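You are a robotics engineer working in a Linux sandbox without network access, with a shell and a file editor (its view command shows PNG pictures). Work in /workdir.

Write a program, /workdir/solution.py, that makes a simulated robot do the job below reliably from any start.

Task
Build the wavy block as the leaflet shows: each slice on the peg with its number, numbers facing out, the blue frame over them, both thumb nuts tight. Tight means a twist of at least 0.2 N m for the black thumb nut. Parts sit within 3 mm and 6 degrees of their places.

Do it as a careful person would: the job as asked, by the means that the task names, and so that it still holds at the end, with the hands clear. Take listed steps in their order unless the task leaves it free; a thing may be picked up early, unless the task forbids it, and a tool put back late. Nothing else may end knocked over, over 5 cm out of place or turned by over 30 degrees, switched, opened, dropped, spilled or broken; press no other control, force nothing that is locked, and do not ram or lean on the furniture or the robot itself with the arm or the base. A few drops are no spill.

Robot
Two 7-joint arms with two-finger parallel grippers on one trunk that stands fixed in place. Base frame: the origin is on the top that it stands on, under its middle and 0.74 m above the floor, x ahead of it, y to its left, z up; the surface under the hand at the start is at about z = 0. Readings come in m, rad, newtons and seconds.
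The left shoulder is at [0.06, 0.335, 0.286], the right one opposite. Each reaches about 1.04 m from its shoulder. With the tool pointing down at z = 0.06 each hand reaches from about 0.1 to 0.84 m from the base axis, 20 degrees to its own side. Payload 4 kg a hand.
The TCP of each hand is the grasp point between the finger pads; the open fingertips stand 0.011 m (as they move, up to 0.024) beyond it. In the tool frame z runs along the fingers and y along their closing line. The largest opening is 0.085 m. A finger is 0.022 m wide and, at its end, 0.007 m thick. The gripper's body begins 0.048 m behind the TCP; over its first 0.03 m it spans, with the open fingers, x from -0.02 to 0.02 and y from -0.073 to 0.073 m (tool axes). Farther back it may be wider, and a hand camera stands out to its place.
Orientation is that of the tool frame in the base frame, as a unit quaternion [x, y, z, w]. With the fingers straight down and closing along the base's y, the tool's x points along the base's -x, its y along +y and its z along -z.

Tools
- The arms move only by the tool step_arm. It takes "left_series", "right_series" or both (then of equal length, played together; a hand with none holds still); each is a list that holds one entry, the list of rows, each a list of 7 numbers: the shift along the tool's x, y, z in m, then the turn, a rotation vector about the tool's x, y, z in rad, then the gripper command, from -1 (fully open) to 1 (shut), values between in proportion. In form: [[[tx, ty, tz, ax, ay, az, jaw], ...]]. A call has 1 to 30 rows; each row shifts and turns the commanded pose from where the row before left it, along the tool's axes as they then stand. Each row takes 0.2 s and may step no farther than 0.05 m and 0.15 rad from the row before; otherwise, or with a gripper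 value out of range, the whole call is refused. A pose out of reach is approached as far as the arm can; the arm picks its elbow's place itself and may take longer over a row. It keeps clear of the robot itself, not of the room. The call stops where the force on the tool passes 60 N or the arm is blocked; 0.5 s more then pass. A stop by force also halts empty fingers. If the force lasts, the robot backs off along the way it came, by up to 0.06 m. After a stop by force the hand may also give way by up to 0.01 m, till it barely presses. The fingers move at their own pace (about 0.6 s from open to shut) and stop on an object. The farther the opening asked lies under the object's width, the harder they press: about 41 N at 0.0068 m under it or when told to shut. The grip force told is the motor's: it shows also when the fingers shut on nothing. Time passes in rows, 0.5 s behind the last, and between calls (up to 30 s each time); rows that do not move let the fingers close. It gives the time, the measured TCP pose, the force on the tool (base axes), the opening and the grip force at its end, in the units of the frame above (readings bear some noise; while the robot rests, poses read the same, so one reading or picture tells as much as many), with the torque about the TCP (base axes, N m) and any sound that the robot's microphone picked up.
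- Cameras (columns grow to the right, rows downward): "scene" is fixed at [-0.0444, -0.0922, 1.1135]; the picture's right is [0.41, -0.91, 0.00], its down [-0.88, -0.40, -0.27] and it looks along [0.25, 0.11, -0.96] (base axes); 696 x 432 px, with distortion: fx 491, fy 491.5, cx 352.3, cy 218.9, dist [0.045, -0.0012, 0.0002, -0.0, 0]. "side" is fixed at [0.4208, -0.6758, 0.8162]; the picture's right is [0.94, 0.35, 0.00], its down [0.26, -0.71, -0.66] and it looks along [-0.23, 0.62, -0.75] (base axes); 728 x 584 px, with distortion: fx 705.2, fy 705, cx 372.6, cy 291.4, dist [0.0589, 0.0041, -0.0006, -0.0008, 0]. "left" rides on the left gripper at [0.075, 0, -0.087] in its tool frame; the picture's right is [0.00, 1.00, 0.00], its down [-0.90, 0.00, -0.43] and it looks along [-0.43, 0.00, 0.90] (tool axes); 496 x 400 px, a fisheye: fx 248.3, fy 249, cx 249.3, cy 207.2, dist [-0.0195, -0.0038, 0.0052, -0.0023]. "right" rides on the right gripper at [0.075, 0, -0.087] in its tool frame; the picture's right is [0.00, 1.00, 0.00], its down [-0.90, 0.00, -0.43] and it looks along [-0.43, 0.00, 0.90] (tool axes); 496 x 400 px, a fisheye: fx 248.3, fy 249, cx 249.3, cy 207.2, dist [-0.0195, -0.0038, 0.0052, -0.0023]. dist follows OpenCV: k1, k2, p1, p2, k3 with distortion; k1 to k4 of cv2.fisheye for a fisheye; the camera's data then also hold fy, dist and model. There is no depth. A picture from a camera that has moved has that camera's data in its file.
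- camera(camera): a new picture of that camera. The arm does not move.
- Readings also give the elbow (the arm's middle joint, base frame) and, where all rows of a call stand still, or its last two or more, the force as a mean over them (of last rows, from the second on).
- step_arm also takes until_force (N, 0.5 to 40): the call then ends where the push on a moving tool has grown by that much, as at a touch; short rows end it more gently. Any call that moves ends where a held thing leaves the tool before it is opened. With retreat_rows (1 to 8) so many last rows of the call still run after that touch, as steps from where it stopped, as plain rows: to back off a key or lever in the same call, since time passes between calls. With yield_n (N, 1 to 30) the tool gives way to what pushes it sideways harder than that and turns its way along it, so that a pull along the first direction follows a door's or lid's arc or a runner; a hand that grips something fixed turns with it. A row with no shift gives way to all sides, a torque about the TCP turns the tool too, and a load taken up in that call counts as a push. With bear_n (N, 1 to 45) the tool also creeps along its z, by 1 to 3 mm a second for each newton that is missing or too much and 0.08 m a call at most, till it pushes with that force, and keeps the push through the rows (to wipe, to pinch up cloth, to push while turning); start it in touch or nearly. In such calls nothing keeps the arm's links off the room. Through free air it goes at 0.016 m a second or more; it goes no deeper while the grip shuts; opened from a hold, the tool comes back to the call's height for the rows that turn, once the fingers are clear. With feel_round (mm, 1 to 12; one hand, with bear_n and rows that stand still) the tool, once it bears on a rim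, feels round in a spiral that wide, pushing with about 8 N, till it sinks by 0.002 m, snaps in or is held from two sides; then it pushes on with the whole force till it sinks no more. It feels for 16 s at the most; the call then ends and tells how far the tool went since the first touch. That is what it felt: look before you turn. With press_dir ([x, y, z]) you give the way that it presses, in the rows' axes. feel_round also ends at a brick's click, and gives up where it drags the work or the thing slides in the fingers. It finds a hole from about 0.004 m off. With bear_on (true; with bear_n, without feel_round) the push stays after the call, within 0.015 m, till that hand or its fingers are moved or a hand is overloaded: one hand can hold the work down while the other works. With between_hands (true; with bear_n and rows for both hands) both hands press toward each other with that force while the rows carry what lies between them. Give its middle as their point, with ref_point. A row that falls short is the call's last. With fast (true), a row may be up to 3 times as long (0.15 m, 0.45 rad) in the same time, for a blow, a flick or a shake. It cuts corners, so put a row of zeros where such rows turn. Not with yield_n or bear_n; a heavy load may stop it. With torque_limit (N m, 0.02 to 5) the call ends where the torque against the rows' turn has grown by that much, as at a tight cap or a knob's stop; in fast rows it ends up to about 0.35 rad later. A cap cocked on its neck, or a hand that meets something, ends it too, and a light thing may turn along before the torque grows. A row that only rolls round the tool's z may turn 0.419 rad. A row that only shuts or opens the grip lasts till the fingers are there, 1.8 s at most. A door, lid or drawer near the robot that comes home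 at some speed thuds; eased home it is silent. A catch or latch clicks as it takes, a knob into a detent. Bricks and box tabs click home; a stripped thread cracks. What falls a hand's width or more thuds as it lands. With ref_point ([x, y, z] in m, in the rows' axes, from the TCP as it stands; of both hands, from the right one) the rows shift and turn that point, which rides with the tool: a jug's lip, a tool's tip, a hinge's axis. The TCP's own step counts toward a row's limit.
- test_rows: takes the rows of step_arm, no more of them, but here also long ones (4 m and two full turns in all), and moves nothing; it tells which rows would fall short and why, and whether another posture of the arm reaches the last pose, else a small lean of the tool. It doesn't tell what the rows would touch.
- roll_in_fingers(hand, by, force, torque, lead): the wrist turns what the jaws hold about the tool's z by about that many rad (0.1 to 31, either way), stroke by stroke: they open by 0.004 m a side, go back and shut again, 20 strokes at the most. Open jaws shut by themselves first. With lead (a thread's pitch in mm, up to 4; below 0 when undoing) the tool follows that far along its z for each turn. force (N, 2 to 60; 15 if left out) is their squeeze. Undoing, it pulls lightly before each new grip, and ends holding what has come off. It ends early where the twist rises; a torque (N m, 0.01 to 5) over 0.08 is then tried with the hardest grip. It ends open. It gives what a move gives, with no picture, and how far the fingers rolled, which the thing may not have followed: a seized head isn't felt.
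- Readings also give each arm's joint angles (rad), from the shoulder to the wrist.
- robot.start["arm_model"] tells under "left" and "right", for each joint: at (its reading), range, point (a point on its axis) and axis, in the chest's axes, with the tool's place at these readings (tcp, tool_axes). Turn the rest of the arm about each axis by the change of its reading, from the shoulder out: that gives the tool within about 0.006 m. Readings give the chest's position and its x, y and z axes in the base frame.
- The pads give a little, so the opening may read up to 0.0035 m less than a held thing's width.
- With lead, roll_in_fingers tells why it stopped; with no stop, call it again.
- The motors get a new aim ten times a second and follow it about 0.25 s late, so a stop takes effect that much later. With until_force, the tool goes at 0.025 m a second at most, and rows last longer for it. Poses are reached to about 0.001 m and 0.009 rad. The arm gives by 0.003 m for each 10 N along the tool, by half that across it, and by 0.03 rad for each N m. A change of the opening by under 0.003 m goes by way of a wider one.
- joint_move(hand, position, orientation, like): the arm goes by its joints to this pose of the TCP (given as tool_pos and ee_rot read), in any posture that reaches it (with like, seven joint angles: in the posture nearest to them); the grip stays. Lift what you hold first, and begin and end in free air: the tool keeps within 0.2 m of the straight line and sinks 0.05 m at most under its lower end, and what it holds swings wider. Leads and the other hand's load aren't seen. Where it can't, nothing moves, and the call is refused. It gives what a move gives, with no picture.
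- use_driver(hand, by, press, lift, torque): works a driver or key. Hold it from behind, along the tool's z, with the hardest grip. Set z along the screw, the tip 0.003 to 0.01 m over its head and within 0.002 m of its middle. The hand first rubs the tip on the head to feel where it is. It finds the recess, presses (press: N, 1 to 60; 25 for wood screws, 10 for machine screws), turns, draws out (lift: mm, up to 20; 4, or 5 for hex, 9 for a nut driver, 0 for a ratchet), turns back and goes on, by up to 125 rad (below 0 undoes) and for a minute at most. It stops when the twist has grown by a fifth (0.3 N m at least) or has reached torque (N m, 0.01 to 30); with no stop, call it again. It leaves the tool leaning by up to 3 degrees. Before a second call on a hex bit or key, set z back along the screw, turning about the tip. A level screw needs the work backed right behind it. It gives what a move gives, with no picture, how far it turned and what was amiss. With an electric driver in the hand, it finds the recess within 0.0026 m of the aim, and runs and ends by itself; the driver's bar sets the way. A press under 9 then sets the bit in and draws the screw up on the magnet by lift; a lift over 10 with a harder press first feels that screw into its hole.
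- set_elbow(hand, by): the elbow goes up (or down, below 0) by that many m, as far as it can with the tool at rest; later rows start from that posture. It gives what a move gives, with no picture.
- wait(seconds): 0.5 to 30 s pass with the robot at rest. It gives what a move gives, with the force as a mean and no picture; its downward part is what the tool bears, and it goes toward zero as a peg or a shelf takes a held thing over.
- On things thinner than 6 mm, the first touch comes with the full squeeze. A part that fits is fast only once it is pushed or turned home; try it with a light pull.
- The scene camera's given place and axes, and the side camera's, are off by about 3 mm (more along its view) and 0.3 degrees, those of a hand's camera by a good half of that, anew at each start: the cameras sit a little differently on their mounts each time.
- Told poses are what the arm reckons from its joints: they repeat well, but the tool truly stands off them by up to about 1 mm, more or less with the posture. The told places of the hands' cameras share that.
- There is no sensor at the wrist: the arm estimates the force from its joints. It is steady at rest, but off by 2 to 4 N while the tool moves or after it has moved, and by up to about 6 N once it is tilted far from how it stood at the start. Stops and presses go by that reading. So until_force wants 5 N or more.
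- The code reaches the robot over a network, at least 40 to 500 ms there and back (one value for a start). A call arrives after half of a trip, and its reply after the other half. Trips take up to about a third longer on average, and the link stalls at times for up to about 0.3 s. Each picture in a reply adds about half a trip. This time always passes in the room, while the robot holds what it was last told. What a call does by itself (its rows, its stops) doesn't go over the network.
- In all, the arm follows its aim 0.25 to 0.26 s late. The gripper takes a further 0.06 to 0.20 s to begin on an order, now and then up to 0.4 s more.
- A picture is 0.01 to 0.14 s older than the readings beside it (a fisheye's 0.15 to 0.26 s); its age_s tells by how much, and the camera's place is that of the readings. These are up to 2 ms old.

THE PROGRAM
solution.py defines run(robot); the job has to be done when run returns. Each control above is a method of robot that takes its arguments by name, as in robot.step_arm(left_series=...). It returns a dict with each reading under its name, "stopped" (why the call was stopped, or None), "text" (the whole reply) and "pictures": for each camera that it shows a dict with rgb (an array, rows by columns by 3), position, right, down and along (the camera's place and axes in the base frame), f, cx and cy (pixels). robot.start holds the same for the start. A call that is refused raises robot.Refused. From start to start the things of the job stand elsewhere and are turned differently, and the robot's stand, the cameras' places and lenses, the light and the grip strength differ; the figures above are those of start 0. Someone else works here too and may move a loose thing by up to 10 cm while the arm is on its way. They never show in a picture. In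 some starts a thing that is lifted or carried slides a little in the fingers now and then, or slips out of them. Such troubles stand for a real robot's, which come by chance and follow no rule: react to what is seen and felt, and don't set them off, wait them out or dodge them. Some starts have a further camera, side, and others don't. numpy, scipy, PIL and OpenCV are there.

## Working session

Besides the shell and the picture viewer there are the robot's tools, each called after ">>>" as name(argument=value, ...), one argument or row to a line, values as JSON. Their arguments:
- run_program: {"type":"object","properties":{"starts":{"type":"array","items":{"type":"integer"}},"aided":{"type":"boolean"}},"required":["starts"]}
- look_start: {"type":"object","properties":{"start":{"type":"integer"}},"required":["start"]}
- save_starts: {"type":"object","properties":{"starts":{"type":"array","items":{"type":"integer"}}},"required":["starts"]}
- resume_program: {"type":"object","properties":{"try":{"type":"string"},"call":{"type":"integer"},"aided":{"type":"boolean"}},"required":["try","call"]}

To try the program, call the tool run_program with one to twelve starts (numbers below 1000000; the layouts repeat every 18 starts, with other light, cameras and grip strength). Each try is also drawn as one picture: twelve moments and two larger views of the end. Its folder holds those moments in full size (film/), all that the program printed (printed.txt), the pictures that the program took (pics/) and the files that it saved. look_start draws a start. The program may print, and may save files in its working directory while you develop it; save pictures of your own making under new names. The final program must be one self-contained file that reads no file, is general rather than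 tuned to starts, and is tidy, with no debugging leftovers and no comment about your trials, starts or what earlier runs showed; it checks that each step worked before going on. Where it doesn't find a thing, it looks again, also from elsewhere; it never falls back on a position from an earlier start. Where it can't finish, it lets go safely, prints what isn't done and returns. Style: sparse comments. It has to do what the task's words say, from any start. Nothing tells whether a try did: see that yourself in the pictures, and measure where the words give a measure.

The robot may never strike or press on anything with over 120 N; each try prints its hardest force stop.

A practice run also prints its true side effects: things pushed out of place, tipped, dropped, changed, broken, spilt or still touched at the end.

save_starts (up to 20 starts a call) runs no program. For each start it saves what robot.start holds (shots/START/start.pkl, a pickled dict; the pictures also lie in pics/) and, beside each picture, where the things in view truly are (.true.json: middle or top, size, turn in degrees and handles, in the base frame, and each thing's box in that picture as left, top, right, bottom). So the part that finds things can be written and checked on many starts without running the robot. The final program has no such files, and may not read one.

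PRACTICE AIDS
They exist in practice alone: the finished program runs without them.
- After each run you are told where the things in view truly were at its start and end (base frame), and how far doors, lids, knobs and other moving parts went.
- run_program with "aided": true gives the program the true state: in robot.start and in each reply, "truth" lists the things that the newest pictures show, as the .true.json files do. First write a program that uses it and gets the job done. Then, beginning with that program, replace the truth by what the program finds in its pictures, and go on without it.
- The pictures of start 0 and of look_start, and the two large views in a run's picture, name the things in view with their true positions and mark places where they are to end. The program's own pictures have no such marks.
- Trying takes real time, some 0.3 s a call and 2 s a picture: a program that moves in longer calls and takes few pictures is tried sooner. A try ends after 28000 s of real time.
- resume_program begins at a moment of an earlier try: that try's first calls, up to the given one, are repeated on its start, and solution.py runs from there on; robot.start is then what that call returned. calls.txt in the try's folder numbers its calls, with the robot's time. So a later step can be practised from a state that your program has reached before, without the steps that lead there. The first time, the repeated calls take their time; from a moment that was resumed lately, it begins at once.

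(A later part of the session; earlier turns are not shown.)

```bash
cd /workdir; cat src/f_scene.py src/g_rig.py
```

```text
# ---------------------------------------------------------------- what stands where

def steps(count, span=2 * np.pi):
    return np.arange(count) * span / count


ON_SIDE = [pose((0, 0, 0.009), turn(Y * side * np.pi / 2)) for side in (1, -1)]
WANTED = {"plate": 1, "leaflet": 1, "frame": 1, "nut": 2, "slice": 8}
FIXED = ("plate", "leaflet")
# For each kind: the shapes to look for, each with the way that it rests and the turns to try.
SOUGHT = {"plate": [(PLATE, pose(Z * PLATE_TOP * MM), steps(18, np.pi))],
          "leaflet": [(LEAFLET, LEAFLET_LEAN, -np.pi / 2 + 0.08 * np.arange(-8, 9))],
          "frame": [(FRAME, np.eye(4), steps(72))],
          "slice": [(SLICES[number], np.eye(4), steps(12, np.pi)) for number in (2, 7, 5)],
          "nut": [(NUT, np.eye(4), [0])]}
SOUGHT_FALLEN = {"slice": [(SLICES[number], ON_SIDE[0], steps(24)) for number in (2, 7, 5)]}

CELL, CELLS = 0.02, 160


def cell(points):
    return tuple(np.moveaxis(np.clip(np.round(points[..., :2] / CELL).astype(int) + CELLS // 2, 0, CELLS - 1), -1, 0))


class Thing:
    def __init__(self, kind, shape, T):
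        self.kind, self.shape, self.T = kind, shape, T
        self.blur = np.inf
        self.hand = self.grip = self.hold = self.home = self.number = None
        self.votes = np.zeros((len(SLICES), 2))

    @property
    def middle(self):
        return apply(self.T, self.shape.middle)

    @property
    def loose(self):
        return self.kind not in FIXED and self.hand is None and self.home is None


class Scene:
    def __init__(self):
        self.things = []
        self.table = np.array([(0.0, -0.3), (0.4, 0.3)])
        self.bare = np.zeros((CELLS, CELLS), bool)
        self.fallen, self.last_seen, self.vacated = False, None, []

    def of(self, kind):
        return [thing for thing in self.things if thing.kind == kind]

    def others(self, *skip):
        return [(thing.shape, thing.T) for thing in self.things if thing not in skip]

    def missing(self):
        return [kind for kind, count in WANTED.items() if len(self.of(kind)) < count]

    def see(self, picture, focus=None):
        """Follows the known things in a new picture, drops those that are gone and adds new ones."""
        self.measure_table(picture)
        for thing in sorted(self.things, key=lambda t: np.linalg.norm(t.middle - picture.eye)):
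            if thing.hand is None and thing.home is None:
                self.follow(thing, picture, thing is focus)
        for kind in SOUGHT:
            if kind not in FIXED or len(self.of(kind)) < WANTED[kind]:
                self.discover(kind, SOUGHT[kind], picture)
        for kind in SOUGHT_FALLEN:
            if self.fallen and kind in self.missing():
                self.discover(kind, SOUGHT_FALLEN[kind], picture)
        self.number_slices()

    def measure_table(self, picture):
        green = (picture.colours["table"] > 0.5) & (picture.rgb[..., 1] > 50) & (picture.past_robot > 0)
        rows, columns = np.nonzero(cv2.erode(green.astype(np.uint8), np.ones((7, 7)))[::4, ::4])
        points = picture.on_level(4 * np.c_[columns, rows], 0)
        points = points[np.linalg.norm(points - picture.eye, axis=1) < 2.5 * picture.eye[2], :2]
        if len(points) > 200:
            low, high = np.percentile(points, [0.1, 99.9], axis=0)
            self.table = np.array([np.minimum(low, self.table[0]), np.maximum(high, self.table[1])])
            self.bare[cell(points)] = True

    def examine(self, thing, search):
        """The best pose near the known one, with its support; for a slice also a score for each number and direction."""
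        picture, choices = search.picture, np.full(thing.votes.shape, -1.0)
        shapes = {0: thing.shape} if thing.kind != "slice" else {n - 1: SLICES[n] for n in self.open_numbers()}
        results = {}
        for i, shape in shapes.items():
            rough = search.polish(shape, thing.T)
            for flipped in range(2 if thing.kind in ("slice", "plate") else 1):
                T, edges, _ = fit(shape, rough @ HALF_TURN if flipped else rough, [picture], spread_for(shape),
                                  (4, 2.5, 1.5), search.others)
                outline = search.score(shape, T)[0]
                choices[i, flipped] = edges + 0.5 * outline
                if thing.kind == "slice":
                    choices[i, flipped] += 0.5 * red_line_match(picture, shape, T)
                    T = T @ HALF_TURN if flipped else T
                results[i, flipped] = shape, T, edges, outline
        return *results[np.unravel_index(choices.argmax(), choices.shape)], choices - choices.max()

    def update(self, thing, picture, shape, T, share, choices):
        blur = picture.pixel_size(T[:3, 3]) / share
        if choices is not None:
            thing.votes += choices * min((0.0015 / blur) ** 2, 4)
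        if blur < 1.3 * thing.blur or gap(thing.T, T)[0] > 0.004 + 3 * blur:
            thing.shape, thing.T, thing.blur = shape, T, blur

    def follow(self, thing, picture, focus):
        search = Search(picture, thing.shape.colour, self.others(thing))
        outline, share = search.score(thing.shape, thing.T)
        blur = picture.pixel_size(thing.T[:3, 3]) / max(share, 0.01)
        if thing.kind in FIXED and blur > 0.9 * thing.blur or share < 0.5 and not focus:
            return
        if outline > 0.7 and blur > 1.3 * thing.blur and not focus:
            return
        if focus:
            thing.blur, share = np.inf, max(share, 0.5)
        shape, choices = thing.shape, None
        T, edges, _ = fit(shape, thing.T, [picture], spread_for(shape), (4, 2.5, 1.5), search.others)
        outline = search.score(shape, T)[0]
        if edges < 0.7 or thing.kind == "slice" and self.doubt(thing) > 0:
            closer = self.examine(thing, search)
            if closer[2] > edges - 0.1:
                shape, T, edges, outline, choices = closer
        if edges > least_support(thing.kind) and outline > 0.3 or edges > 0.6:
            self.update(thing, picture, shape, T, share, choices)
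        elif thing.loose and (focus or share > 0.6 and thing.kind != "nut" and search.bare(thing.shape, thing.T) > 0.6):
            self.forget(thing)
            self.vacated.append(thing)

    def forget(self, thing):
        self.things.remove(thing)
        self.last_seen = thing.middle

    def discover(self, kind, sought, picture):
        search = Search(picture, sought[0][0].colour, self.others())
        guesses = []
        for shape, rest, yaws in sought:
            T, scores = search.guesses(shape, rest, yaws, self.table + [[0.01], [-0.01]])
            guesses += [(scores[i], shape, T[i]) for i in np.argsort(-scores)[:600] if scores[i] > 0.55]
        tried = []
        for _, shape, T in sorted(guesses, key=lambda guess: -guess[0]):
            thing = Thing(kind, shape, T)
            if len(tried) > 16 or kind in FIXED and len(self.of(kind)) == WANTED[kind]:
                break
            if any(np.linalg.norm(thing.middle - place) < 5 * shape.margin for place in tried):
                continue
            if search.scores(shape, T[None], shape.margin)[0][0] < 0.5:
                continue
            tried.append(thing.middle)
            shape, thing.T, edges, outline, choices = self.examine(thing, search)
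            share = search.score(shape, thing.T)[1]
            plain = share > 0.4 if kind in FIXED else share > 0.52 and search.stands_free(shape, thing.T) > 0.72
            plain &= edges > least_support(kind) + 0.1 and outline > 0.55
            if plain and self.has_room(thing) and not self.phantom(thing, picture):
                self.update(thing, picture, shape, thing.T, share, choices)
                self.things.append(thing)
                search = Search(picture, shape.colour, self.others())

    def phantom(self, thing, picture):
        """Whether a thing seen from afar stands where closer looks have found none."""
        alike = [t for t in self.vacated if t.kind == thing.kind and np.linalg.norm(t.middle - thing.middle) < 0.02]
        return len(alike) > 1 and picture.pixel_size(thing.middle) > 0.0012

    def has_room(self, thing):
        points = apply(thing.T, thing.shape.balls[:, :3])
        low = points[points[:, 2] < 0.07]
        if ((low[:, :2] < self.table[0]) | (low[:, :2] > self.table[1] + 0.02)).any() or stand_distance(points).min() < 0:
            return False
        return all(box_distance(points, T, shape.hull).min() > 0 for shape, T in self.others(thing))

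    # Which slice is which

    def open_numbers(self):
        return [n for n in SLICES if not any(t.number == n and not t.loose for t in self.of("slice"))] or list(SLICES)

    def doubt(self, thing):
        """Above zero while a slice's number or direction is not yet certain."""
        votes = np.sort(thing.votes[np.array(self.open_numbers()) - 1], axis=None)
        return 0.6 - (votes[-1] - votes[-2])

    def number_slices(self):
        slices, numbers = [t for t in self.of("slice") if t.loose], np.array(self.open_numbers())
        if not slices:
            return
        cost = np.array([t.votes.max() - t.votes.max(1)[numbers - 1] + 30 * t.blur for t in slices])
        for thing in slices:
            thing.number = None
        for i, j in zip(*linear_sum_assignment(cost)):
            thing = slices[i]
            thing.number, thing.shape = int(numbers[j]), SLICES[numbers[j]]
            if thing.votes[thing.number - 1].argmax():
                thing.T, thing.votes = thing.T @ HALF_TURN, thing.votes[:, ::-1].copy()


def spread_for(shape):
    return ON_TABLE * (1, 1, 1, 1, 1, 0.001 if shape is NUT else 1)


def least_support(kind):
    return 0.25 if kind == "nut" else 0.48
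# ---------------------------------------------------------------- moving without touching

class Trouble(Exception):
    """A step did not go as planned."""


class Refusal(Trouble):
    """The robot would not take a command."""


class OutOfTime(Exception):
    """The job has gone on for too long."""


TIME_ALLOWED = 2400
SELF_MARGIN, TRAVEL_MARGIN, TRAVEL_FLOOR = 0.006, 0.012, 0.063
PARKED = [(0.1, 1.7), (-0.3, 1.9), (0.35, 1.3), (-0.6, 1.9)]
POSTURES = [(swivel, flip) for flip in (False, True) for swivel in (0.0, 0.45, -0.45, 0.9, -0.9)]


class Rig:
    """The robot, with what is known of the room around it."""

    def __init__(self, robot, scene):
        self.robot, self.scene, self.state = robot, scene, dict(robot.start)
        chest = np.array(self.state["chest position"], float)
        self.arms = {h: Arm(self.state["arm_model"][h], chest) for h in HANDS}
        self.aim = {h: self.tool(h) for h in HANDS}
        self.opening = dict.fromkeys(HANDS, WIDEST)
        self.mount = {camera: np.eye(4) for camera in ("scene", *HANDS)}
        self.random = np.random.default_rng(0)
        self.deadline = self.state["time_s"] + TIME_ALLOWED

    def joints(self, hand):
        return np.array(self.state[hand + "_joint angles"], float)

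    def tool(self, hand):
        return pose(self.state[hand + "_tool_pos"], Rotation.from_quat(self.state[hand + "_ee_rot"]).as_matrix())

    def width(self, hand):
        return float(np.clip(self.state[hand + "_gripper_width"], 0, WIDEST))

    def force(self, hand):
        return np.array(self.state[hand + "_ft_force"], float)

    def held(self, hand):
        return next((t for t in self.scene.things if t.hand == hand), None)

    def body(self, hand):
        centres, radii = self.arms[hand].balls(self.joints(hand), self.width(hand))
        return np.c_[centres[0], radii]

    # Clearance and postures

    def room_distance(self, points, skip=(), floor=0.0):
        low, high = self.scene.table + [(-0.2, -0.2), (0.0, 0.2)]
        distance = np.minimum(points[..., 2] - floor, np.minimum(points[..., :2] - low, high - points[..., :2]).min(-1))
        for thing in self.scene.things:
            if thing.hand is None and thing not in skip:
                shape = thing.shape
                rough = box_distance(points, thing.T, np.array([[shape.low, shape.high]]))
                if len(shape.hull) > 1:
                    near = rough < 0.04
                    rough[near] = box_distance(points[near], thing.T, shape.hull)
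                distance = np.minimum(distance, rough)
        return distance

    def clearance(self, hand, q, opening, load=None, skip=(), floor=0.0, other=True):
        centres, radii = self.arms[hand].balls(q, opening, load)
        points, size = centres[:, UPPER_BALLS:], radii[UPPER_BALLS:]
        distance = np.minimum(self.room_distance(points, skip, floor), stand_distance(points) - SELF_MARGIN) - size
        own = ball_distance(centres[:, ARM_BALLS:], centres[:, :UPPER_BALLS], radii[:UPPER_BALLS]) - radii[ARM_BALLS:]
        mast = rod_distance(centres[:, :UPPER_BALLS], *ROBOT_RODS[1]) - radii[:UPPER_BALLS]
        least = np.min([distance.min(1), own.min(1), mast.min(1)], axis=0)
        if other:
            body = self.body(other_hand(hand))
            least = np.minimum(least, (ball_distance(centres, body[:, :3], body[:, 3]) - radii).min(1) - 0.015)
        return least

    def load(self, hand):
        thing = self.held(hand)
        return None if thing is None else np.c_[apply(thing.grip, thing.shape.balls[:, :3]), thing.shape.balls[:, 3]]

    def posture(self, hand, poses, openings, skip=(), margin=0.001, near=None):
        """The best joint angles for the first of these poses from which the rest follow in a straight move.

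        Returns the angles and their cost, which is infinite where there are none."""
        arm, count = self.arms[hand], len(poses)
        swivel, flip = np.repeat(POSTURES, count, axis=0).T
        q, slack = arm.inverse(np.tile(poses, (len(POSTURES), 1, 1)), swivel, flip > 0)
        q, slack = q.reshape(-1, count, 7), slack.reshape(-1, count).min(1)
        good = (slack > 0.08) & (np.abs(q[..., 5]).min(1) > 0.15) & (np.ptp(q, axis=1).max(1) < 1.0)
        if not good.any():
            return None, np.inf
        q, slack = q[good], slack[good]
        room = np.min([self.clearance(hand, q.reshape(-1, 7), opening, skip=skip, other=False).reshape(-1, count)
                       for opening in openings], axis=(0, 2))
        start = self.joints(hand) if near is None else near
        cost = 0.15 * np.abs(q[:, 0] - start).max(1) + 0.6 * np.abs(q[:, 0, 2]) + 0.5 * (q[:, 0, 5] < 0)
        cost += 5 * np.maximum(0.25 - slack, 0) + 60 * np.maximum(0.012 - room, 0) + np.where(room > margin, 0, np.inf)
        return q[cost.argmin(), 0], cost.min()

    def parking(self, hand, work):
        """Postures, the best first, in which this arm leaves room for the other one to go through the given ones."""
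        busy = self.arms[other_hand(hand)]
        path = np.concatenate([np.linspace(a, b, 5) for a, b in zip([self.joints(other_hand(hand)), *work], work)])
        centres, sizes = busy.balls(path[2:], WIDEST)
        now, side = self.joints(hand), 1 if hand == "left" else -1
        stops = np.array([(side * bearing, lean, 0, bend, 0, np.pi - lean - bend, 0)
                          for bearing in np.arange(-0.3, 2.2, 0.3) for lean, bend in PARKED]) * self.arms[hand].signs
        stops[:, 6] = now[6]
        stops = np.r_[[now], stops[self.clearance(hand, stops, self.width(hand), floor=0.15) > 0.03]]
        own, radii = self.arms[hand].balls(stops, self.width(hand))
        room = ball_distance(own, centres.reshape(-1, 3), np.tile(sizes, len(centres))) - radii
        cost = 0.15 * np.abs(stops - now).max(1) + 0.1 * (np.arange(len(stops)) > 0)
        cost += 8 * (np.maximum(0.12 - room[:, :ARM_BALLS], 0).sum(1) + 3 * np.maximum(0.12 - room[:, ARM_BALLS:], 0).max(1))
        at_work = busy.balls(work, WIDEST)[0]
        fits = (ball_distance(own, at_work.reshape(-1, 3), np.tile(sizes, len(at_work))) - radii).min(1) > 0.02
        return stops[fits][np.argsort(cost[fits])]

    def route(self, hand, goal):
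        arm, start = self.arms[hand], self.joints(hand)
        opening, load = self.width(hand), self.load(hand)
        ends = self.clearance(hand, [start, goal], opening, load, floor=TRAVEL_FLOOR)

        def free(a, b):
            q = np.linspace(a, b, int(np.abs(a - b).max() / 0.04) + 3)
            margin = np.full(len(q), TRAVEL_MARGIN)
            for end, room in zip((start, goal), ends):
                margin = np.minimum(margin, room - 0.002 + 0.04 * np.abs(q - end).max(1))
            return (self.clearance(hand, q, opening, load, floor=TRAVEL_FLOOR) > margin).all()

        if free(start, goal):
            return [goal]
        tools = arm.forward([start, goal])[0]
        out, back = [], []
        for spread in (0.15, 0.3, 0.5, 0.8):
            stops = start + self.random.uniform(0, 1, (40, 1)) * (goal - start)
            stops += self.random.normal(0, spread, stops.shape)
            for q, T in zip((start, goal), tools):
                lifts = [pose(self.random.normal(0, 0.1 * spread, 3) + Z * 0.25 * spread) @ T for _ in range(6)]
                stops = np.r_[stops, arm.inverse(lifts, q[2], q[5] < 0)[0]]
            stops = stops[arm.slack(stops) > 0.05]
            stops = stops[self.clearance(hand, stops, opening, load, floor=TRAVEL_FLOOR) > 0.025]
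            for stop in sorted(stops, key=lambda s: np.linalg.norm(s - start) + np.linalg.norm(s - goal))[:25]:
                first, second = free(start, stop), free(stop, goal)
                if first and second:
                    return [stop, goal]
                out += [stop] * bool(first)
                back += [stop] * bool(second)
            for a, b in sorted(itertools.product(out, back), key=lambda pair: np.linalg.norm(pair[0] - pair[1]))[:30]:
                if free(a, b):
                    return [a, b, goal]
        raise Trouble(f"no free way for the {hand} hand")

    # Commands

    def call(self, control, **arguments):
        if self.state["time_s"] > self.deadline:
            self.deadline = np.inf
            raise OutOfTime("the job takes too long")
        try:
            reply = getattr(self.robot, control)(**arguments)
        except self.robot.Refused as refusal:
            raise Refusal(f"{control} was refused: {refusal}") from None
        self.state.update(reply)
        for thing in self.scene.things:
            if thing.hand and self.width(thing.hand) < thing.hold.width - 0.008:
                hand, thing.T = thing.hand, self.tool(thing.hand) @ thing.grip
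                self.scene.forget(thing)
                self.scene.fallen, self.aim[hand] = True, self.tool(hand)
                raise Trouble(f"the {thing.kind} slipped out of the fingers")
        return reply

    def jaw(self, hand):
        return float(1 - 2 * self.opening[hand] / WIDEST)

    def settle(self, hand, aim):
        """Notes where the hand was sent, or where it is if it did not get there; tells whether it did."""
        shift, angle = gap(aim, self.tool(hand))
        arrived = not self.state["stopped"] and shift < 0.006 and angle < 0.05
        self.aim[hand] = aim if arrived else self.tool(hand)
        return arrived

    def rows(self, hand, T, count):
        start = self.aim[hand]
        shift, spin_by = (T[:3, 3] - start[:3, 3]) / count, untwist(inv(start) @ T)[3:] / count
        return [[*((start[:3, :3] @ turn(spin_by * i)).T @ shift).tolist(), *spin_by.tolist(), self.jaw(hand)]
                for i in range(count)]

    def line(self, hand, T, step=0.03, **how):
        shift, angle = gap(self.aim[hand], T)
        count = min(30, int(max(shift / step, angle / 0.12)) + 1)
        self.call("step_arm", **{hand + "_series": [self.rows(hand, T, count)]}, **how)
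        return self.settle(hand, T)

    def grip(self, hand, opening):
        self.opening[hand] = float(np.clip(opening, 0, WIDEST))
        self.call("step_arm", **{hand + "_series": [self.rows(hand, self.aim[hand], 1)]})

    def feel(self, hand):
        """Feels round for the hole and pushes the held thing in."""
        self.call("step_arm", **{hand + "_series": [self.rows(hand, self.aim[hand], 2)]}, bear_n=12, feel_round=3)
        self.aim[hand] = self.tool(hand)

    def twirl(self, hand, axis_point):
        """Turns the hand clockwise about a line along its z, as far as the wrist allows, while it bears down lightly."""
        arm = self.arms[hand]
        count = min(30, int((arm.range[6, 1] - 0.3 - self.joints(hand)[6] * arm.signs[6]) / 0.14))
        rows = [[0, 0, 0, 0, 0, 0.14, self.jaw(hand)]] * max(count, 1)
        self.call("step_arm", **{hand + "_series": [rows]}, bear_n=5, torque_limit=0.3, ref_point=axis_point.tolist())
        self.aim[hand] = self.tool(hand)

    def roll(self, hand, torque):
        """Screws on what is between the fingers for a while; tells how far, and whether the twist reached the torque."""
        reply = self.call("roll_in_fingers", hand=hand, by=31, force=20, torque=torque, lead=1.0)
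        self.aim[hand], self.opening[hand] = self.tool(hand), self.width(hand)
        return reply.get("fingers rolled", 0.0), "torque" in (reply["stopped"] or "")

    def swing(self, hand, q):
        """Goes to the posture in one joint move, or in halves where that would stray or is refused."""
        start = self.joints(hand)
        path = self.arms[hand].forward(np.linspace(start, q, 21))[0]
        points, T = path[:, :3, 3], path[-1]
        if (np.linalg.norm(points - np.linspace(points[0], points[-1], 21), axis=1).max() < 0.14
                and points[:, 2].min() > min(points[0, 2], points[-1, 2]) - 0.035):
            try:
                self.call("joint_move", hand=hand, position=T[:3, 3].tolist(), like=q.tolist(),
                          orientation=Rotation.from_matrix(T[:3, :3]).as_quat().tolist())
                if not self.settle(hand, T):
                    raise Trouble(f"the {hand} arm stopped on its way: {self.state['stopped']}")
                return
            except Refusal:
                if np.abs(q - start).max() < 0.3:
                    raise
        self.swing(hand, (start + q) / 2)
        self.swing(hand, q)

    def travel(self, hand, q):
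        if np.abs(q - self.joints(hand)).max() > 0.004:
            for stop in self.route(hand, q):
                self.swing(hand, stop)

    def make_room(self, hand, work):
        """Parks the other arm clear of the given postures of this one."""
        other = other_hand(hand)
        for stop in self.parking(other, work)[:4]:
            try:
                return self.travel(other, stop)
            except Trouble:
                continue
        raise Trouble(f"the {other} arm cannot make room")

    def go(self, hand, q, opening=None):
        self.make_room(hand, [q])
        if opening is not None and abs(opening - self.width(hand)) > 0.003:
            self.grip(hand, opening)
        self.travel(hand, q)

    def picture(self, camera):
        return self.read(camera, self.call("camera", camera=camera)["pictures"][camera])

    def read(self, camera, data):
        rods = [np.c_[np.linspace(a, b, 30), np.full(30, radius + 0.002)] for a, b, radius in ROBOT_RODS]
        bracket = np.c_[np.linspace((-0.09, 0, 0.09), (0.055, 0, 0.09), 8), np.full(8, 0.034)]
        bodies = [self.body(hand) for hand in HANDS]
        for hand, body in zip(HANDS, bodies):
            body[:, 3] += np.where((np.arange(len(body)) < ARM_BALLS) | (hand != camera), 0.014, 0.001)
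        picture = Picture(data, np.concatenate([*rods, bracket, *bodies]), camera if camera in HANDS else None)
        picture.T = picture.told @ self.mount[camera]
        for thing in self.scene.things:
            if thing.hand:
                thing.T = (picture.tool if thing.hand == camera else self.tool(thing.hand)) @ thing.grip
        return picture
```

```bash
cd /workdir; cat src/h_plan.py; cat src/z_debug.py; cat dev.py
```

```text
# ---------------------------------------------------------------- choosing a hand and a grasp

Grasp = collections.namedtuple("Grasp", "name pose width opening cost")
Plan = collections.namedtuple("Plan", "hand grasp goal final pick place")
HOVER = 0.09


def grasp(name, tip, width, opening, yaw=0.0, lean=0.0, camera=0.0, cost=0.0):
    """The fingertips' middle at the tip, closing across the yaw's direction and leaning along it."""
    tool = pose(tip, turn(Z * yaw) @ turn(Y * lean)) @ tool_down(Z * finger_reach(width), camera)
    return Grasp((name, yaw, lean, camera), tool, width, opening, cost + abs(lean))


def fitting_grasps(thing):
    """Grasps with which the thing can be brought to its place on the plate."""
    if thing.kind == "slice":
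        return [grasp("fit", (0.005, 0, max(0.017, thing.shape.high[2] - 0.039)), 0.052, 0.074)]
    if thing.kind == "frame":
        return [grasp("fit", (0.02 * np.cos(yaw), 0, 0.0046), 0.0756, WIDEST, yaw) for yaw in steps(2)]
    return [grasp("fit", (0, 0, 0.003), 0.0252, 0.045, yaw) for yaw in steps(12)]


def carrying_grasps(thing):
    """Grasps with which the thing can be set down elsewhere or stood up again."""
    leans, top = np.radians([0, 15, -15, 30, -30, 45, -45]), thing.shape.high[2]
    found = []
    for lean, camera in itertools.product(leans, steps(2)):
        how, low = dict(lean=lean, camera=camera), 0.003 + 0.011 * abs(np.sin(lean))
        if thing.kind == "nut":
            found += [grasp("rim", flat(0, 0, yaw)[:3, :3] @ (-0.01 * np.sin(lean), 0, low), 0.0252, 0.042, yaw, **how)
                      for yaw in steps(6, np.pi)]
        elif thing.kind == "frame":
            found += [grasp(("rail", y), (0, y, low), 0.0106, 0.035, cost=0.2, **how) for y in (-0.0325, 0.0325)]
            found += [grasp(("tab", x), (x, 0, low), 0.032, 0.055, cost=0.6, **how) for x in (-0.105, 0.105)]
        else:
            tip = (-0.012 * np.sin(lean), 0, max(0.012 + low, top - 0.039))
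            found.append(grasp("ends", tip, 0.052, 0.074, **how))
            tip = (0, -0.012 * np.sin(lean), max(0.012 + low, top - 0.034))
            found.append(grasp("sides", tip, 0.018, 0.042, np.pi / 2, cost=0.1, **how))
    return found


def upright(T):
    return T[2, 2] > 0.95


class Planner:
    def __init__(self, rig):
        self.rig, self.scene = rig, rig.scene
        self.failures = collections.Counter()

    def reach(self, hand, thing, T, hold, near=None):
        """The posture over the thing at T from which the hand can come down to the grasp, and its cost."""
        poses = [raised(T @ hold.pose, height) for height in (HOVER, HOVER / 2, 0)]
        return self.rig.posture(hand, poses, (hold.width, hold.opening), [thing], near=near)

    def reach_place(self, hand, thing, goal, hold, near=None):
        """Like reach, for a place on the plate, where a nut needs room for the wrist to turn."""
        poses = [raised(goal @ hold.pose, height) for height in (HOVER, HOVER / 2, 0)]
        skip = [t for t in self.scene.things if t is thing or t.home is not None or t.kind == "plate"]
        q, cost = self.rig.posture(hand, poses, (hold.width,), skip, near=near)
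        if thing.kind == "nut" and q is not None:
            cost += 0.4 * abs(q[6] * self.rig.arms[hand].signs[6] + 2.3)
        return q, cost

    def goals(self, thing, homes):
        turns = {"slice": 1, "frame": 2, "nut": 12}[thing.kind]
        return [self.scene.of("plate")[0].T @ home @ flat(0, 0, yaw) for home in homes for yaw in steps(turns)]

    def feasible(self, hand, pick, place):
        return all(len(self.rig.parking(other_hand(hand), [q])) for q in (pick, place))

    def placing(self, hand, thing, homes):
        """The best goal on the plate for the thing's first fitting grasp: cost, posture and tool pose."""
        hold = fitting_grasps(thing)[0]
        options = [(*self.reach_place(hand, thing, goal, hold), goal) for goal in self.goals(thing, homes)]
        q, cost, goal = min(options, key=lambda option: option[1])
        return cost, q, goal @ hold.pose

    def direct(self, thing, T, placings):
        plans = []
        for (hand, (cost, place, tool)), hold in itertools.product(placings.items(), fitting_grasps(thing)):
            if cost < np.inf and upright(T):
                pick, more = self.reach(hand, thing, T, hold)
                if more < np.inf:
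                    more += 2 * self.failures[thing, hand, hold.name]
                    plans.append((cost + more, Plan(hand, hold, tool @ inv(hold.pose), True, pick, place)))
        for cost, plan in sorted(plans, key=lambda option: option[0]):
            if self.feasible(plan.hand, plan.pick, plan.place):
                return cost, plan
        return np.inf, None

    def spots(self, thing):
        """Upright poses on bare table with room round them, the handiest first."""
        bare = ndimage.binary_erosion(self.scene.bare, iterations=2)
        poses = np.array([flat(x, y, yaw) for x in np.arange(0.14, 0.56, 0.03) for yaw in steps(1 if thing.kind == "nut" else 8)
                          for y in np.arange(*self.scene.table[:, 1], 0.03)])
        points = thing.shape.balls[:, :3] @ poses[:, :3, :3].swapaxes(1, 2) + poses[:, None, :3, 3]
        good = bare[cell(points)].all(1)
        poses, points = poses[good], points[good]
        room = np.minimum(self.rig.room_distance(points, [thing], -1), stand_distance(points)).min(1)
        places = poses[:, :3, 3]
        shoulder = np.min([np.linalg.norm((places - arm.shoulder)[:, :2], axis=1) for arm in self.rig.arms.values()], axis=0)
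        cost = np.linalg.norm(places - thing.T[:3, 3], axis=1) + 10 * np.maximum(0.07 - room, 0)
        cost += 4 * np.maximum(0.3 - shoulder, 0) + self.rig.random.uniform(0, 0.1, len(cost))
        return poses[room > 0.025][np.argsort(cost[room > 0.025])]

    def setting_down(self, hand, thing, hold, placings, spots, near):
        """The best spot for a thing held like this: cost, pose and posture."""
        best = np.inf, None, None
        for tried, spot in enumerate(spots[:150]):
            place, cost = self.reach(hand, thing, spot, hold, near)
            if cost + 0.02 * tried < best[0]:
                cost += 0.02 * tried + (self.direct(thing, spot, placings)[0] if placings else 0)
                if cost < best[0] and self.feasible(hand, place, place):
                    best = cost, spot, place
            if tried > 20 and best[1] is not None:
                break
        return best

    def plan(self, thing, homes):
        """Straight to one of the homes on the plate where that can be done, else by way of a free spot."""
        placings = {hand: self.placing(hand, thing, homes) for hand in HANDS}
        cost, plan = self.direct(thing, thing.T, placings)
        if cost < 3.5:
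            return plan
        picks = []
        for hand, hold in itertools.product(HANDS, carrying_grasps(thing)):
            pick, more = self.reach(hand, thing, thing.T, hold)
            picks.append((more + hold.cost + 2 * self.failures[thing, hand, hold.name], hand, hold, pick))
        spots = self.spots(thing)
        for more, hand, hold, pick in sorted(picks, key=lambda option: option[0])[:12]:
            if more + 2.5 < cost and self.feasible(hand, pick, pick):
                _, spot, place = self.setting_down(hand, thing, hold, placings, spots, pick)
                if spot is not None:
                    return Plan(hand, hold, spot, False, pick, place)
        if plan is None:
            raise Trouble(f"neither hand can take the {thing.kind}")
        return plan
import pickle, time, traceback
np.set_printoptions(precision=4, suppress=True, linewidth=220)
_read, _call = Rig.read, Rig.call
_n = [0, 0]
def _mm(T):
    v = untwist(T); return f'[{v[0]*1e3:.1f} {v[1]*1e3:.1f} {v[2]*1e3:.1f} | {np.degrees(v[3]):.1f} {np.degrees(v[4]):.1f} {np.degrees(v[5]):.1f}]'
def _things(sc):
    return [dict(kind=t.kind, number=t.number, T=t.T, hand=t.hand, grip=t.grip, home=t.home, blur=t.blur, votes=t.votes.copy(), hold=t.hold and tuple(t.hold),
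                 shape=next((n for n in SLICES if SLICES[n] is t.shape), None)) for t in sc.things]
def _dread(self, camera, data):
    p = _read(self, camera, data)
    _n[0] += 1
    pickle.dump(dict(data=data, balls=p.balls, hand=p.hand, T=p.T, state={k: v for k, v in self.state.items() if k not in ('pictures',)}, aim=self.aim, mount=self.mount, opening=self.opening,
                     things=_things(self.scene), table=self.scene.table, bare=self.scene.bare, fallen=self.scene.fallen, call=_n[1], plate_for=_job[0].plate_for if _job else {}), open(f'p{_n[0]:03d}.pkl', 'wb'))
    print(f'   picture p{_n[0]:03d} {camera} (#{_n[1]}) cpu={time.process_time():.0f}')
    return p
def _dcall(self, control, **a):
    _n[1] += 1
    robot = self.robot
    class Spy:
        Refused = robot.Refused
        def __getattr__(_, name):
            def f(**a):
                try: r = getattr(robot, name)(**a)
                except robot.Refused as e:
                    print(f'   REFUSED {name} {e}'); _n[1] -= 1; raise
                h = a.get('hand') or ('left' if 'left_series' in a else 'right')
                if control != 'camera':
                    extra = {k: v for k, v in a.items() if not k.endswith('series') and k not in ('hand', 'position', 'orientation', 'like', 'ref_point')}
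                    known = ('stopped', 'text', 'time_s', 'truth', 'pictures', 'chest position', 'chest axes')
                    more = {k: v for k, v in r.items() if k not in known and not k.startswith(('left_', 'right_')) and 'joints allow' not in k}
                    print(f"   #{_n[1]} {r.get('time_s')} {control} {h} {extra or ''} p={r.get(h + '_tool_pos')} F={r.get(h + '_ft_force')} w={r.get(h + '_gripper_width')} q7={r.get(h + '_joint angles')[6]}",
                          (r['stopped'] or '').replace('the force on the tool changed by as much as was asked; the commanded pose now lies on the row', 'TOUCH')[:260], {k: v for k, v in more.items() if not k.startswith('stopped')} or '')
                return r
            return f
    self.robot = Spy()
    try: return _call(self, control, **a)
    finally: self.robot = robot
Rig.read, Rig.call = _dread, _dcall
_job = []
def _wrap(cls, name, before=None, after=None):
    f = getattr(cls, name)
    def g(self, *a, **k):
        c = before(self, *a, **k) if before else None
        r = f(self, *a, **k)
        if after: after(self, r, c, *a, **k)
        return r
    setattr(cls, name, g)
def _desc(t): return f'{t.kind}{t.number or ""}({t.T[0,3]:.3f},{t.T[1,3]:.3f},{np.degrees(yaw_of(t.T)):.0f}{"" if upright(t.T) or t.kind == "leaflet" else " LYING"})'
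_wrap(Job, '__init__', after=lambda s, r, c, *a: _job.append(s))
def _seen(s, r, c, *a, **k):
    new = [_desc(t) for t in s.things if t not in c]; gone = [_desc(t) for t in c if t not in s.things]
    if new or gone: print('     see: new', new, 'gone', gone, 'missing', s.missing())
_wrap(Scene, 'see', lambda s, *a, **k: list(s.things), _seen)
def _followed(s, r, c, t, p, focus):
    if focus: print(f'     follow {_desc(t)} moved {_mm(inv(c) @ t.T)} there={t in s.things}' + (f' doubt={s.doubt(t):.2f}' if t.kind == 'slice' else ''), 'support %.2f' % _last[0])
_wrap(Scene, 'follow', lambda s, t, *a: t.T, _followed)
_wrap(Planner, 'plan', after=lambda s, p, c, t, h: print(f'PLAN {_desc(t)} {p.hand} {p.grasp.name} final={p.final} goal={p.goal[:2,3]} q={p.pick} -> {p.place}'))
_fit, _last = fit, [0, 0]
def fit(*a, **k):
    r = _fit(*a, **k); _last[0] = r[1]; _last[1] += 1; return r
_wrap(Job, 'measure_grip', lambda s, t, p: (t.grip, _last[1]), lambda s, r, c, t, p: print(f'     grip {r} off nominal {_mm(t.hold.pose @ t.grip)} support {_last[0]:.2f} fits {_last[1] - c[1]}'))
_wrap(Job, 'plate_in', after=lambda s, r, c, p: print(f'     plate {_mm(inv(s.plate.T) @ r)} support {_last[0]:.2f}'))
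_wrap(Job, 'sight', after=lambda s, r, c, t, h: print(f'     error {_mm(inv(r[0]) @ t.T)}'))
_wrap(Job, 'seat', after=lambda s, r, c, t, *a: print(f'SEATED {_desc(t)} support {_last[0]:.2f}'))
_wrap(Job, 'calibrate', after=lambda s, r, c, h: print(f'CALIBRATED {h} plate {_mm(s.plate.T)} mount {_mm(s.rig.mount[h])}'))
_find_hole = find_hole
def find_hole(*a):
    r = _find_hole(*a)
    if a[2][0] > 0.001: print(f'     hole {r[0] * 1000} contrast {r[1]:.2f}')
    return r
_wrap(Job, 'nut_height', after=lambda s, r, c, *a: print(f'NUT HEIGHT {r * 1000:.1f}'))
def _swung(s, r, c, h, q):
    if np.abs(s.joints(h) - q).max() > 0.25: print('     OTHER POSTURE', q, s.joints(h))
_wrap(Rig, 'swing', after=_swung)
_run = run
def run(robot):
    try: _run(robot)
    except Exception:
        print(traceback.format_exc()); raise
import pickle,glob,json,sys,os,time
for f in sorted(glob.glob('/workdir/src/[a-y]_*.py')): exec(compile(open(f).read(),f,'exec'))
from mont import mont,nat
np.set_printoptions(precision=4,suppress=True,linewidth=170)
def virt(v,target,half,n=300,up=Z):
    a=unit(np.array(target)-v.eye); d=np.linalg.norm(np.array(target)-v.eye)
    r=unit(np.cross(a,up)); dn=np.cross(a,r); g=np.linspace(-half,half,n)
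    P=np.array(target)+g[None,:,None]*r+g[:,None,None]*dn
    uv=v.project(P).astype(np.float32)
    im=cv2.remap(v.rgb,uv[...,0],uv[...,1],cv2.INTER_CUBIC)[:,:,::-1]
    def proj(Q):
        Q=np.asarray(Q,float)-v.eye; Q=Q*d/(Q@a)[...,None]
        return (np.stack([Q@r,Q@dn],-1)+half)/(2*half)*(n-1)
    return np.ascontiguousarray((255*(im/255.)**0.8).astype(np.uint8)),proj
def truth(st):
    T={}
    for p in glob.glob(f'/workdir/shots/{st}/pics/*.true.json'):
        for t in json.load(open(p))['things']: T[(t['name'],tuple(t['centre']))]=t
    return list(T.values())
def loadp(f):
    r=pickle.load(open(f,'rb')); p=Picture(r['data'],r['balls'],r['hand']); p.T=r['T']; p.rec=r; p.name=f.split('/')[-1][:-4]
    return p
def run_dir(n): return glob.glob(f'/workdir/runs/{int(n):03d}_*')[0]
def pics(n,*ks): 
    fs=sorted(glob.glob(run_dir(n)+'/p*.pkl')) if not ks else [run_dir(n)+f'/p{k:03d}.pkl' for k in ks]
    return [loadp(f) for f in fs]
def overlay(v,items,target=None,half=0.05,n=400,reach=2,up=Z):
    if target is not None: im,proj=virt(v,target,half,n,up)
    else:
        S=n/v.width; im=cv2.resize((255*(v.rgb[:,:,::-1]/255.)**0.7).astype(np.uint8),None,fx=S,fy=S,interpolation=cv2.INTER_CUBIC); proj=lambda Q:(v.project(Q)+.5)*S-.5
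    for shape,T in items:
        e=v.edges(shape,T,reach,[o for o in items if o[1] is not T])
        if not len(e.index): continue
        for u,f,o in zip(proj(apply(T,e.points)),e.found,e.offset):
            cv2.circle(im,tuple(np.int32(np.round(u))),1,(0,255,0) if f>0.3 and abs(o)<0.7 else (0,0,255),-1)
    return im
SH={'plate':PLATE,'leaflet':LEAFLET,'frame':FRAME,'nut':NUT}
def things_of(rec):
    out=[]
    for d in rec['things']:
        t=Thing(d['kind'],SLICES[d['shape']] if d['kind']=='slice' else SH[d['kind']],d['T'])
        t.number,t.hand,t.grip,t.home,t.blur,t.votes=d['number'],d['hand'],d['grip'],d['home'],d['blur'],d['votes']
        t.hold=d['hold'] and Grasp(*d['hold']); out.append(t)
    return out
def P(run,st,k):
    p=loadp(f'/workdir/runs/{int(run):03d}_start{st}/p{k:03d}.pkl'); p.things=things_of(p.rec); p.held=next((t for t in p.things if t.hand),None); return p
def ov(p,n=640,kinds=('slice','frame','nut','plate')):
    return overlay(p,[(t.shape,t.T) for t in p.things if t.kind in kinds],n=n)
def mm(T):
    v=untwist(T); return f'[{v[0]*1e3:.1f} {v[1]*1e3:.1f} {v[2]*1e3:.1f} | {np.degrees(v[3]):.1f} {np.degrees(v[4]):.1f} {np.degrees(v[5]):.1f}]'
```

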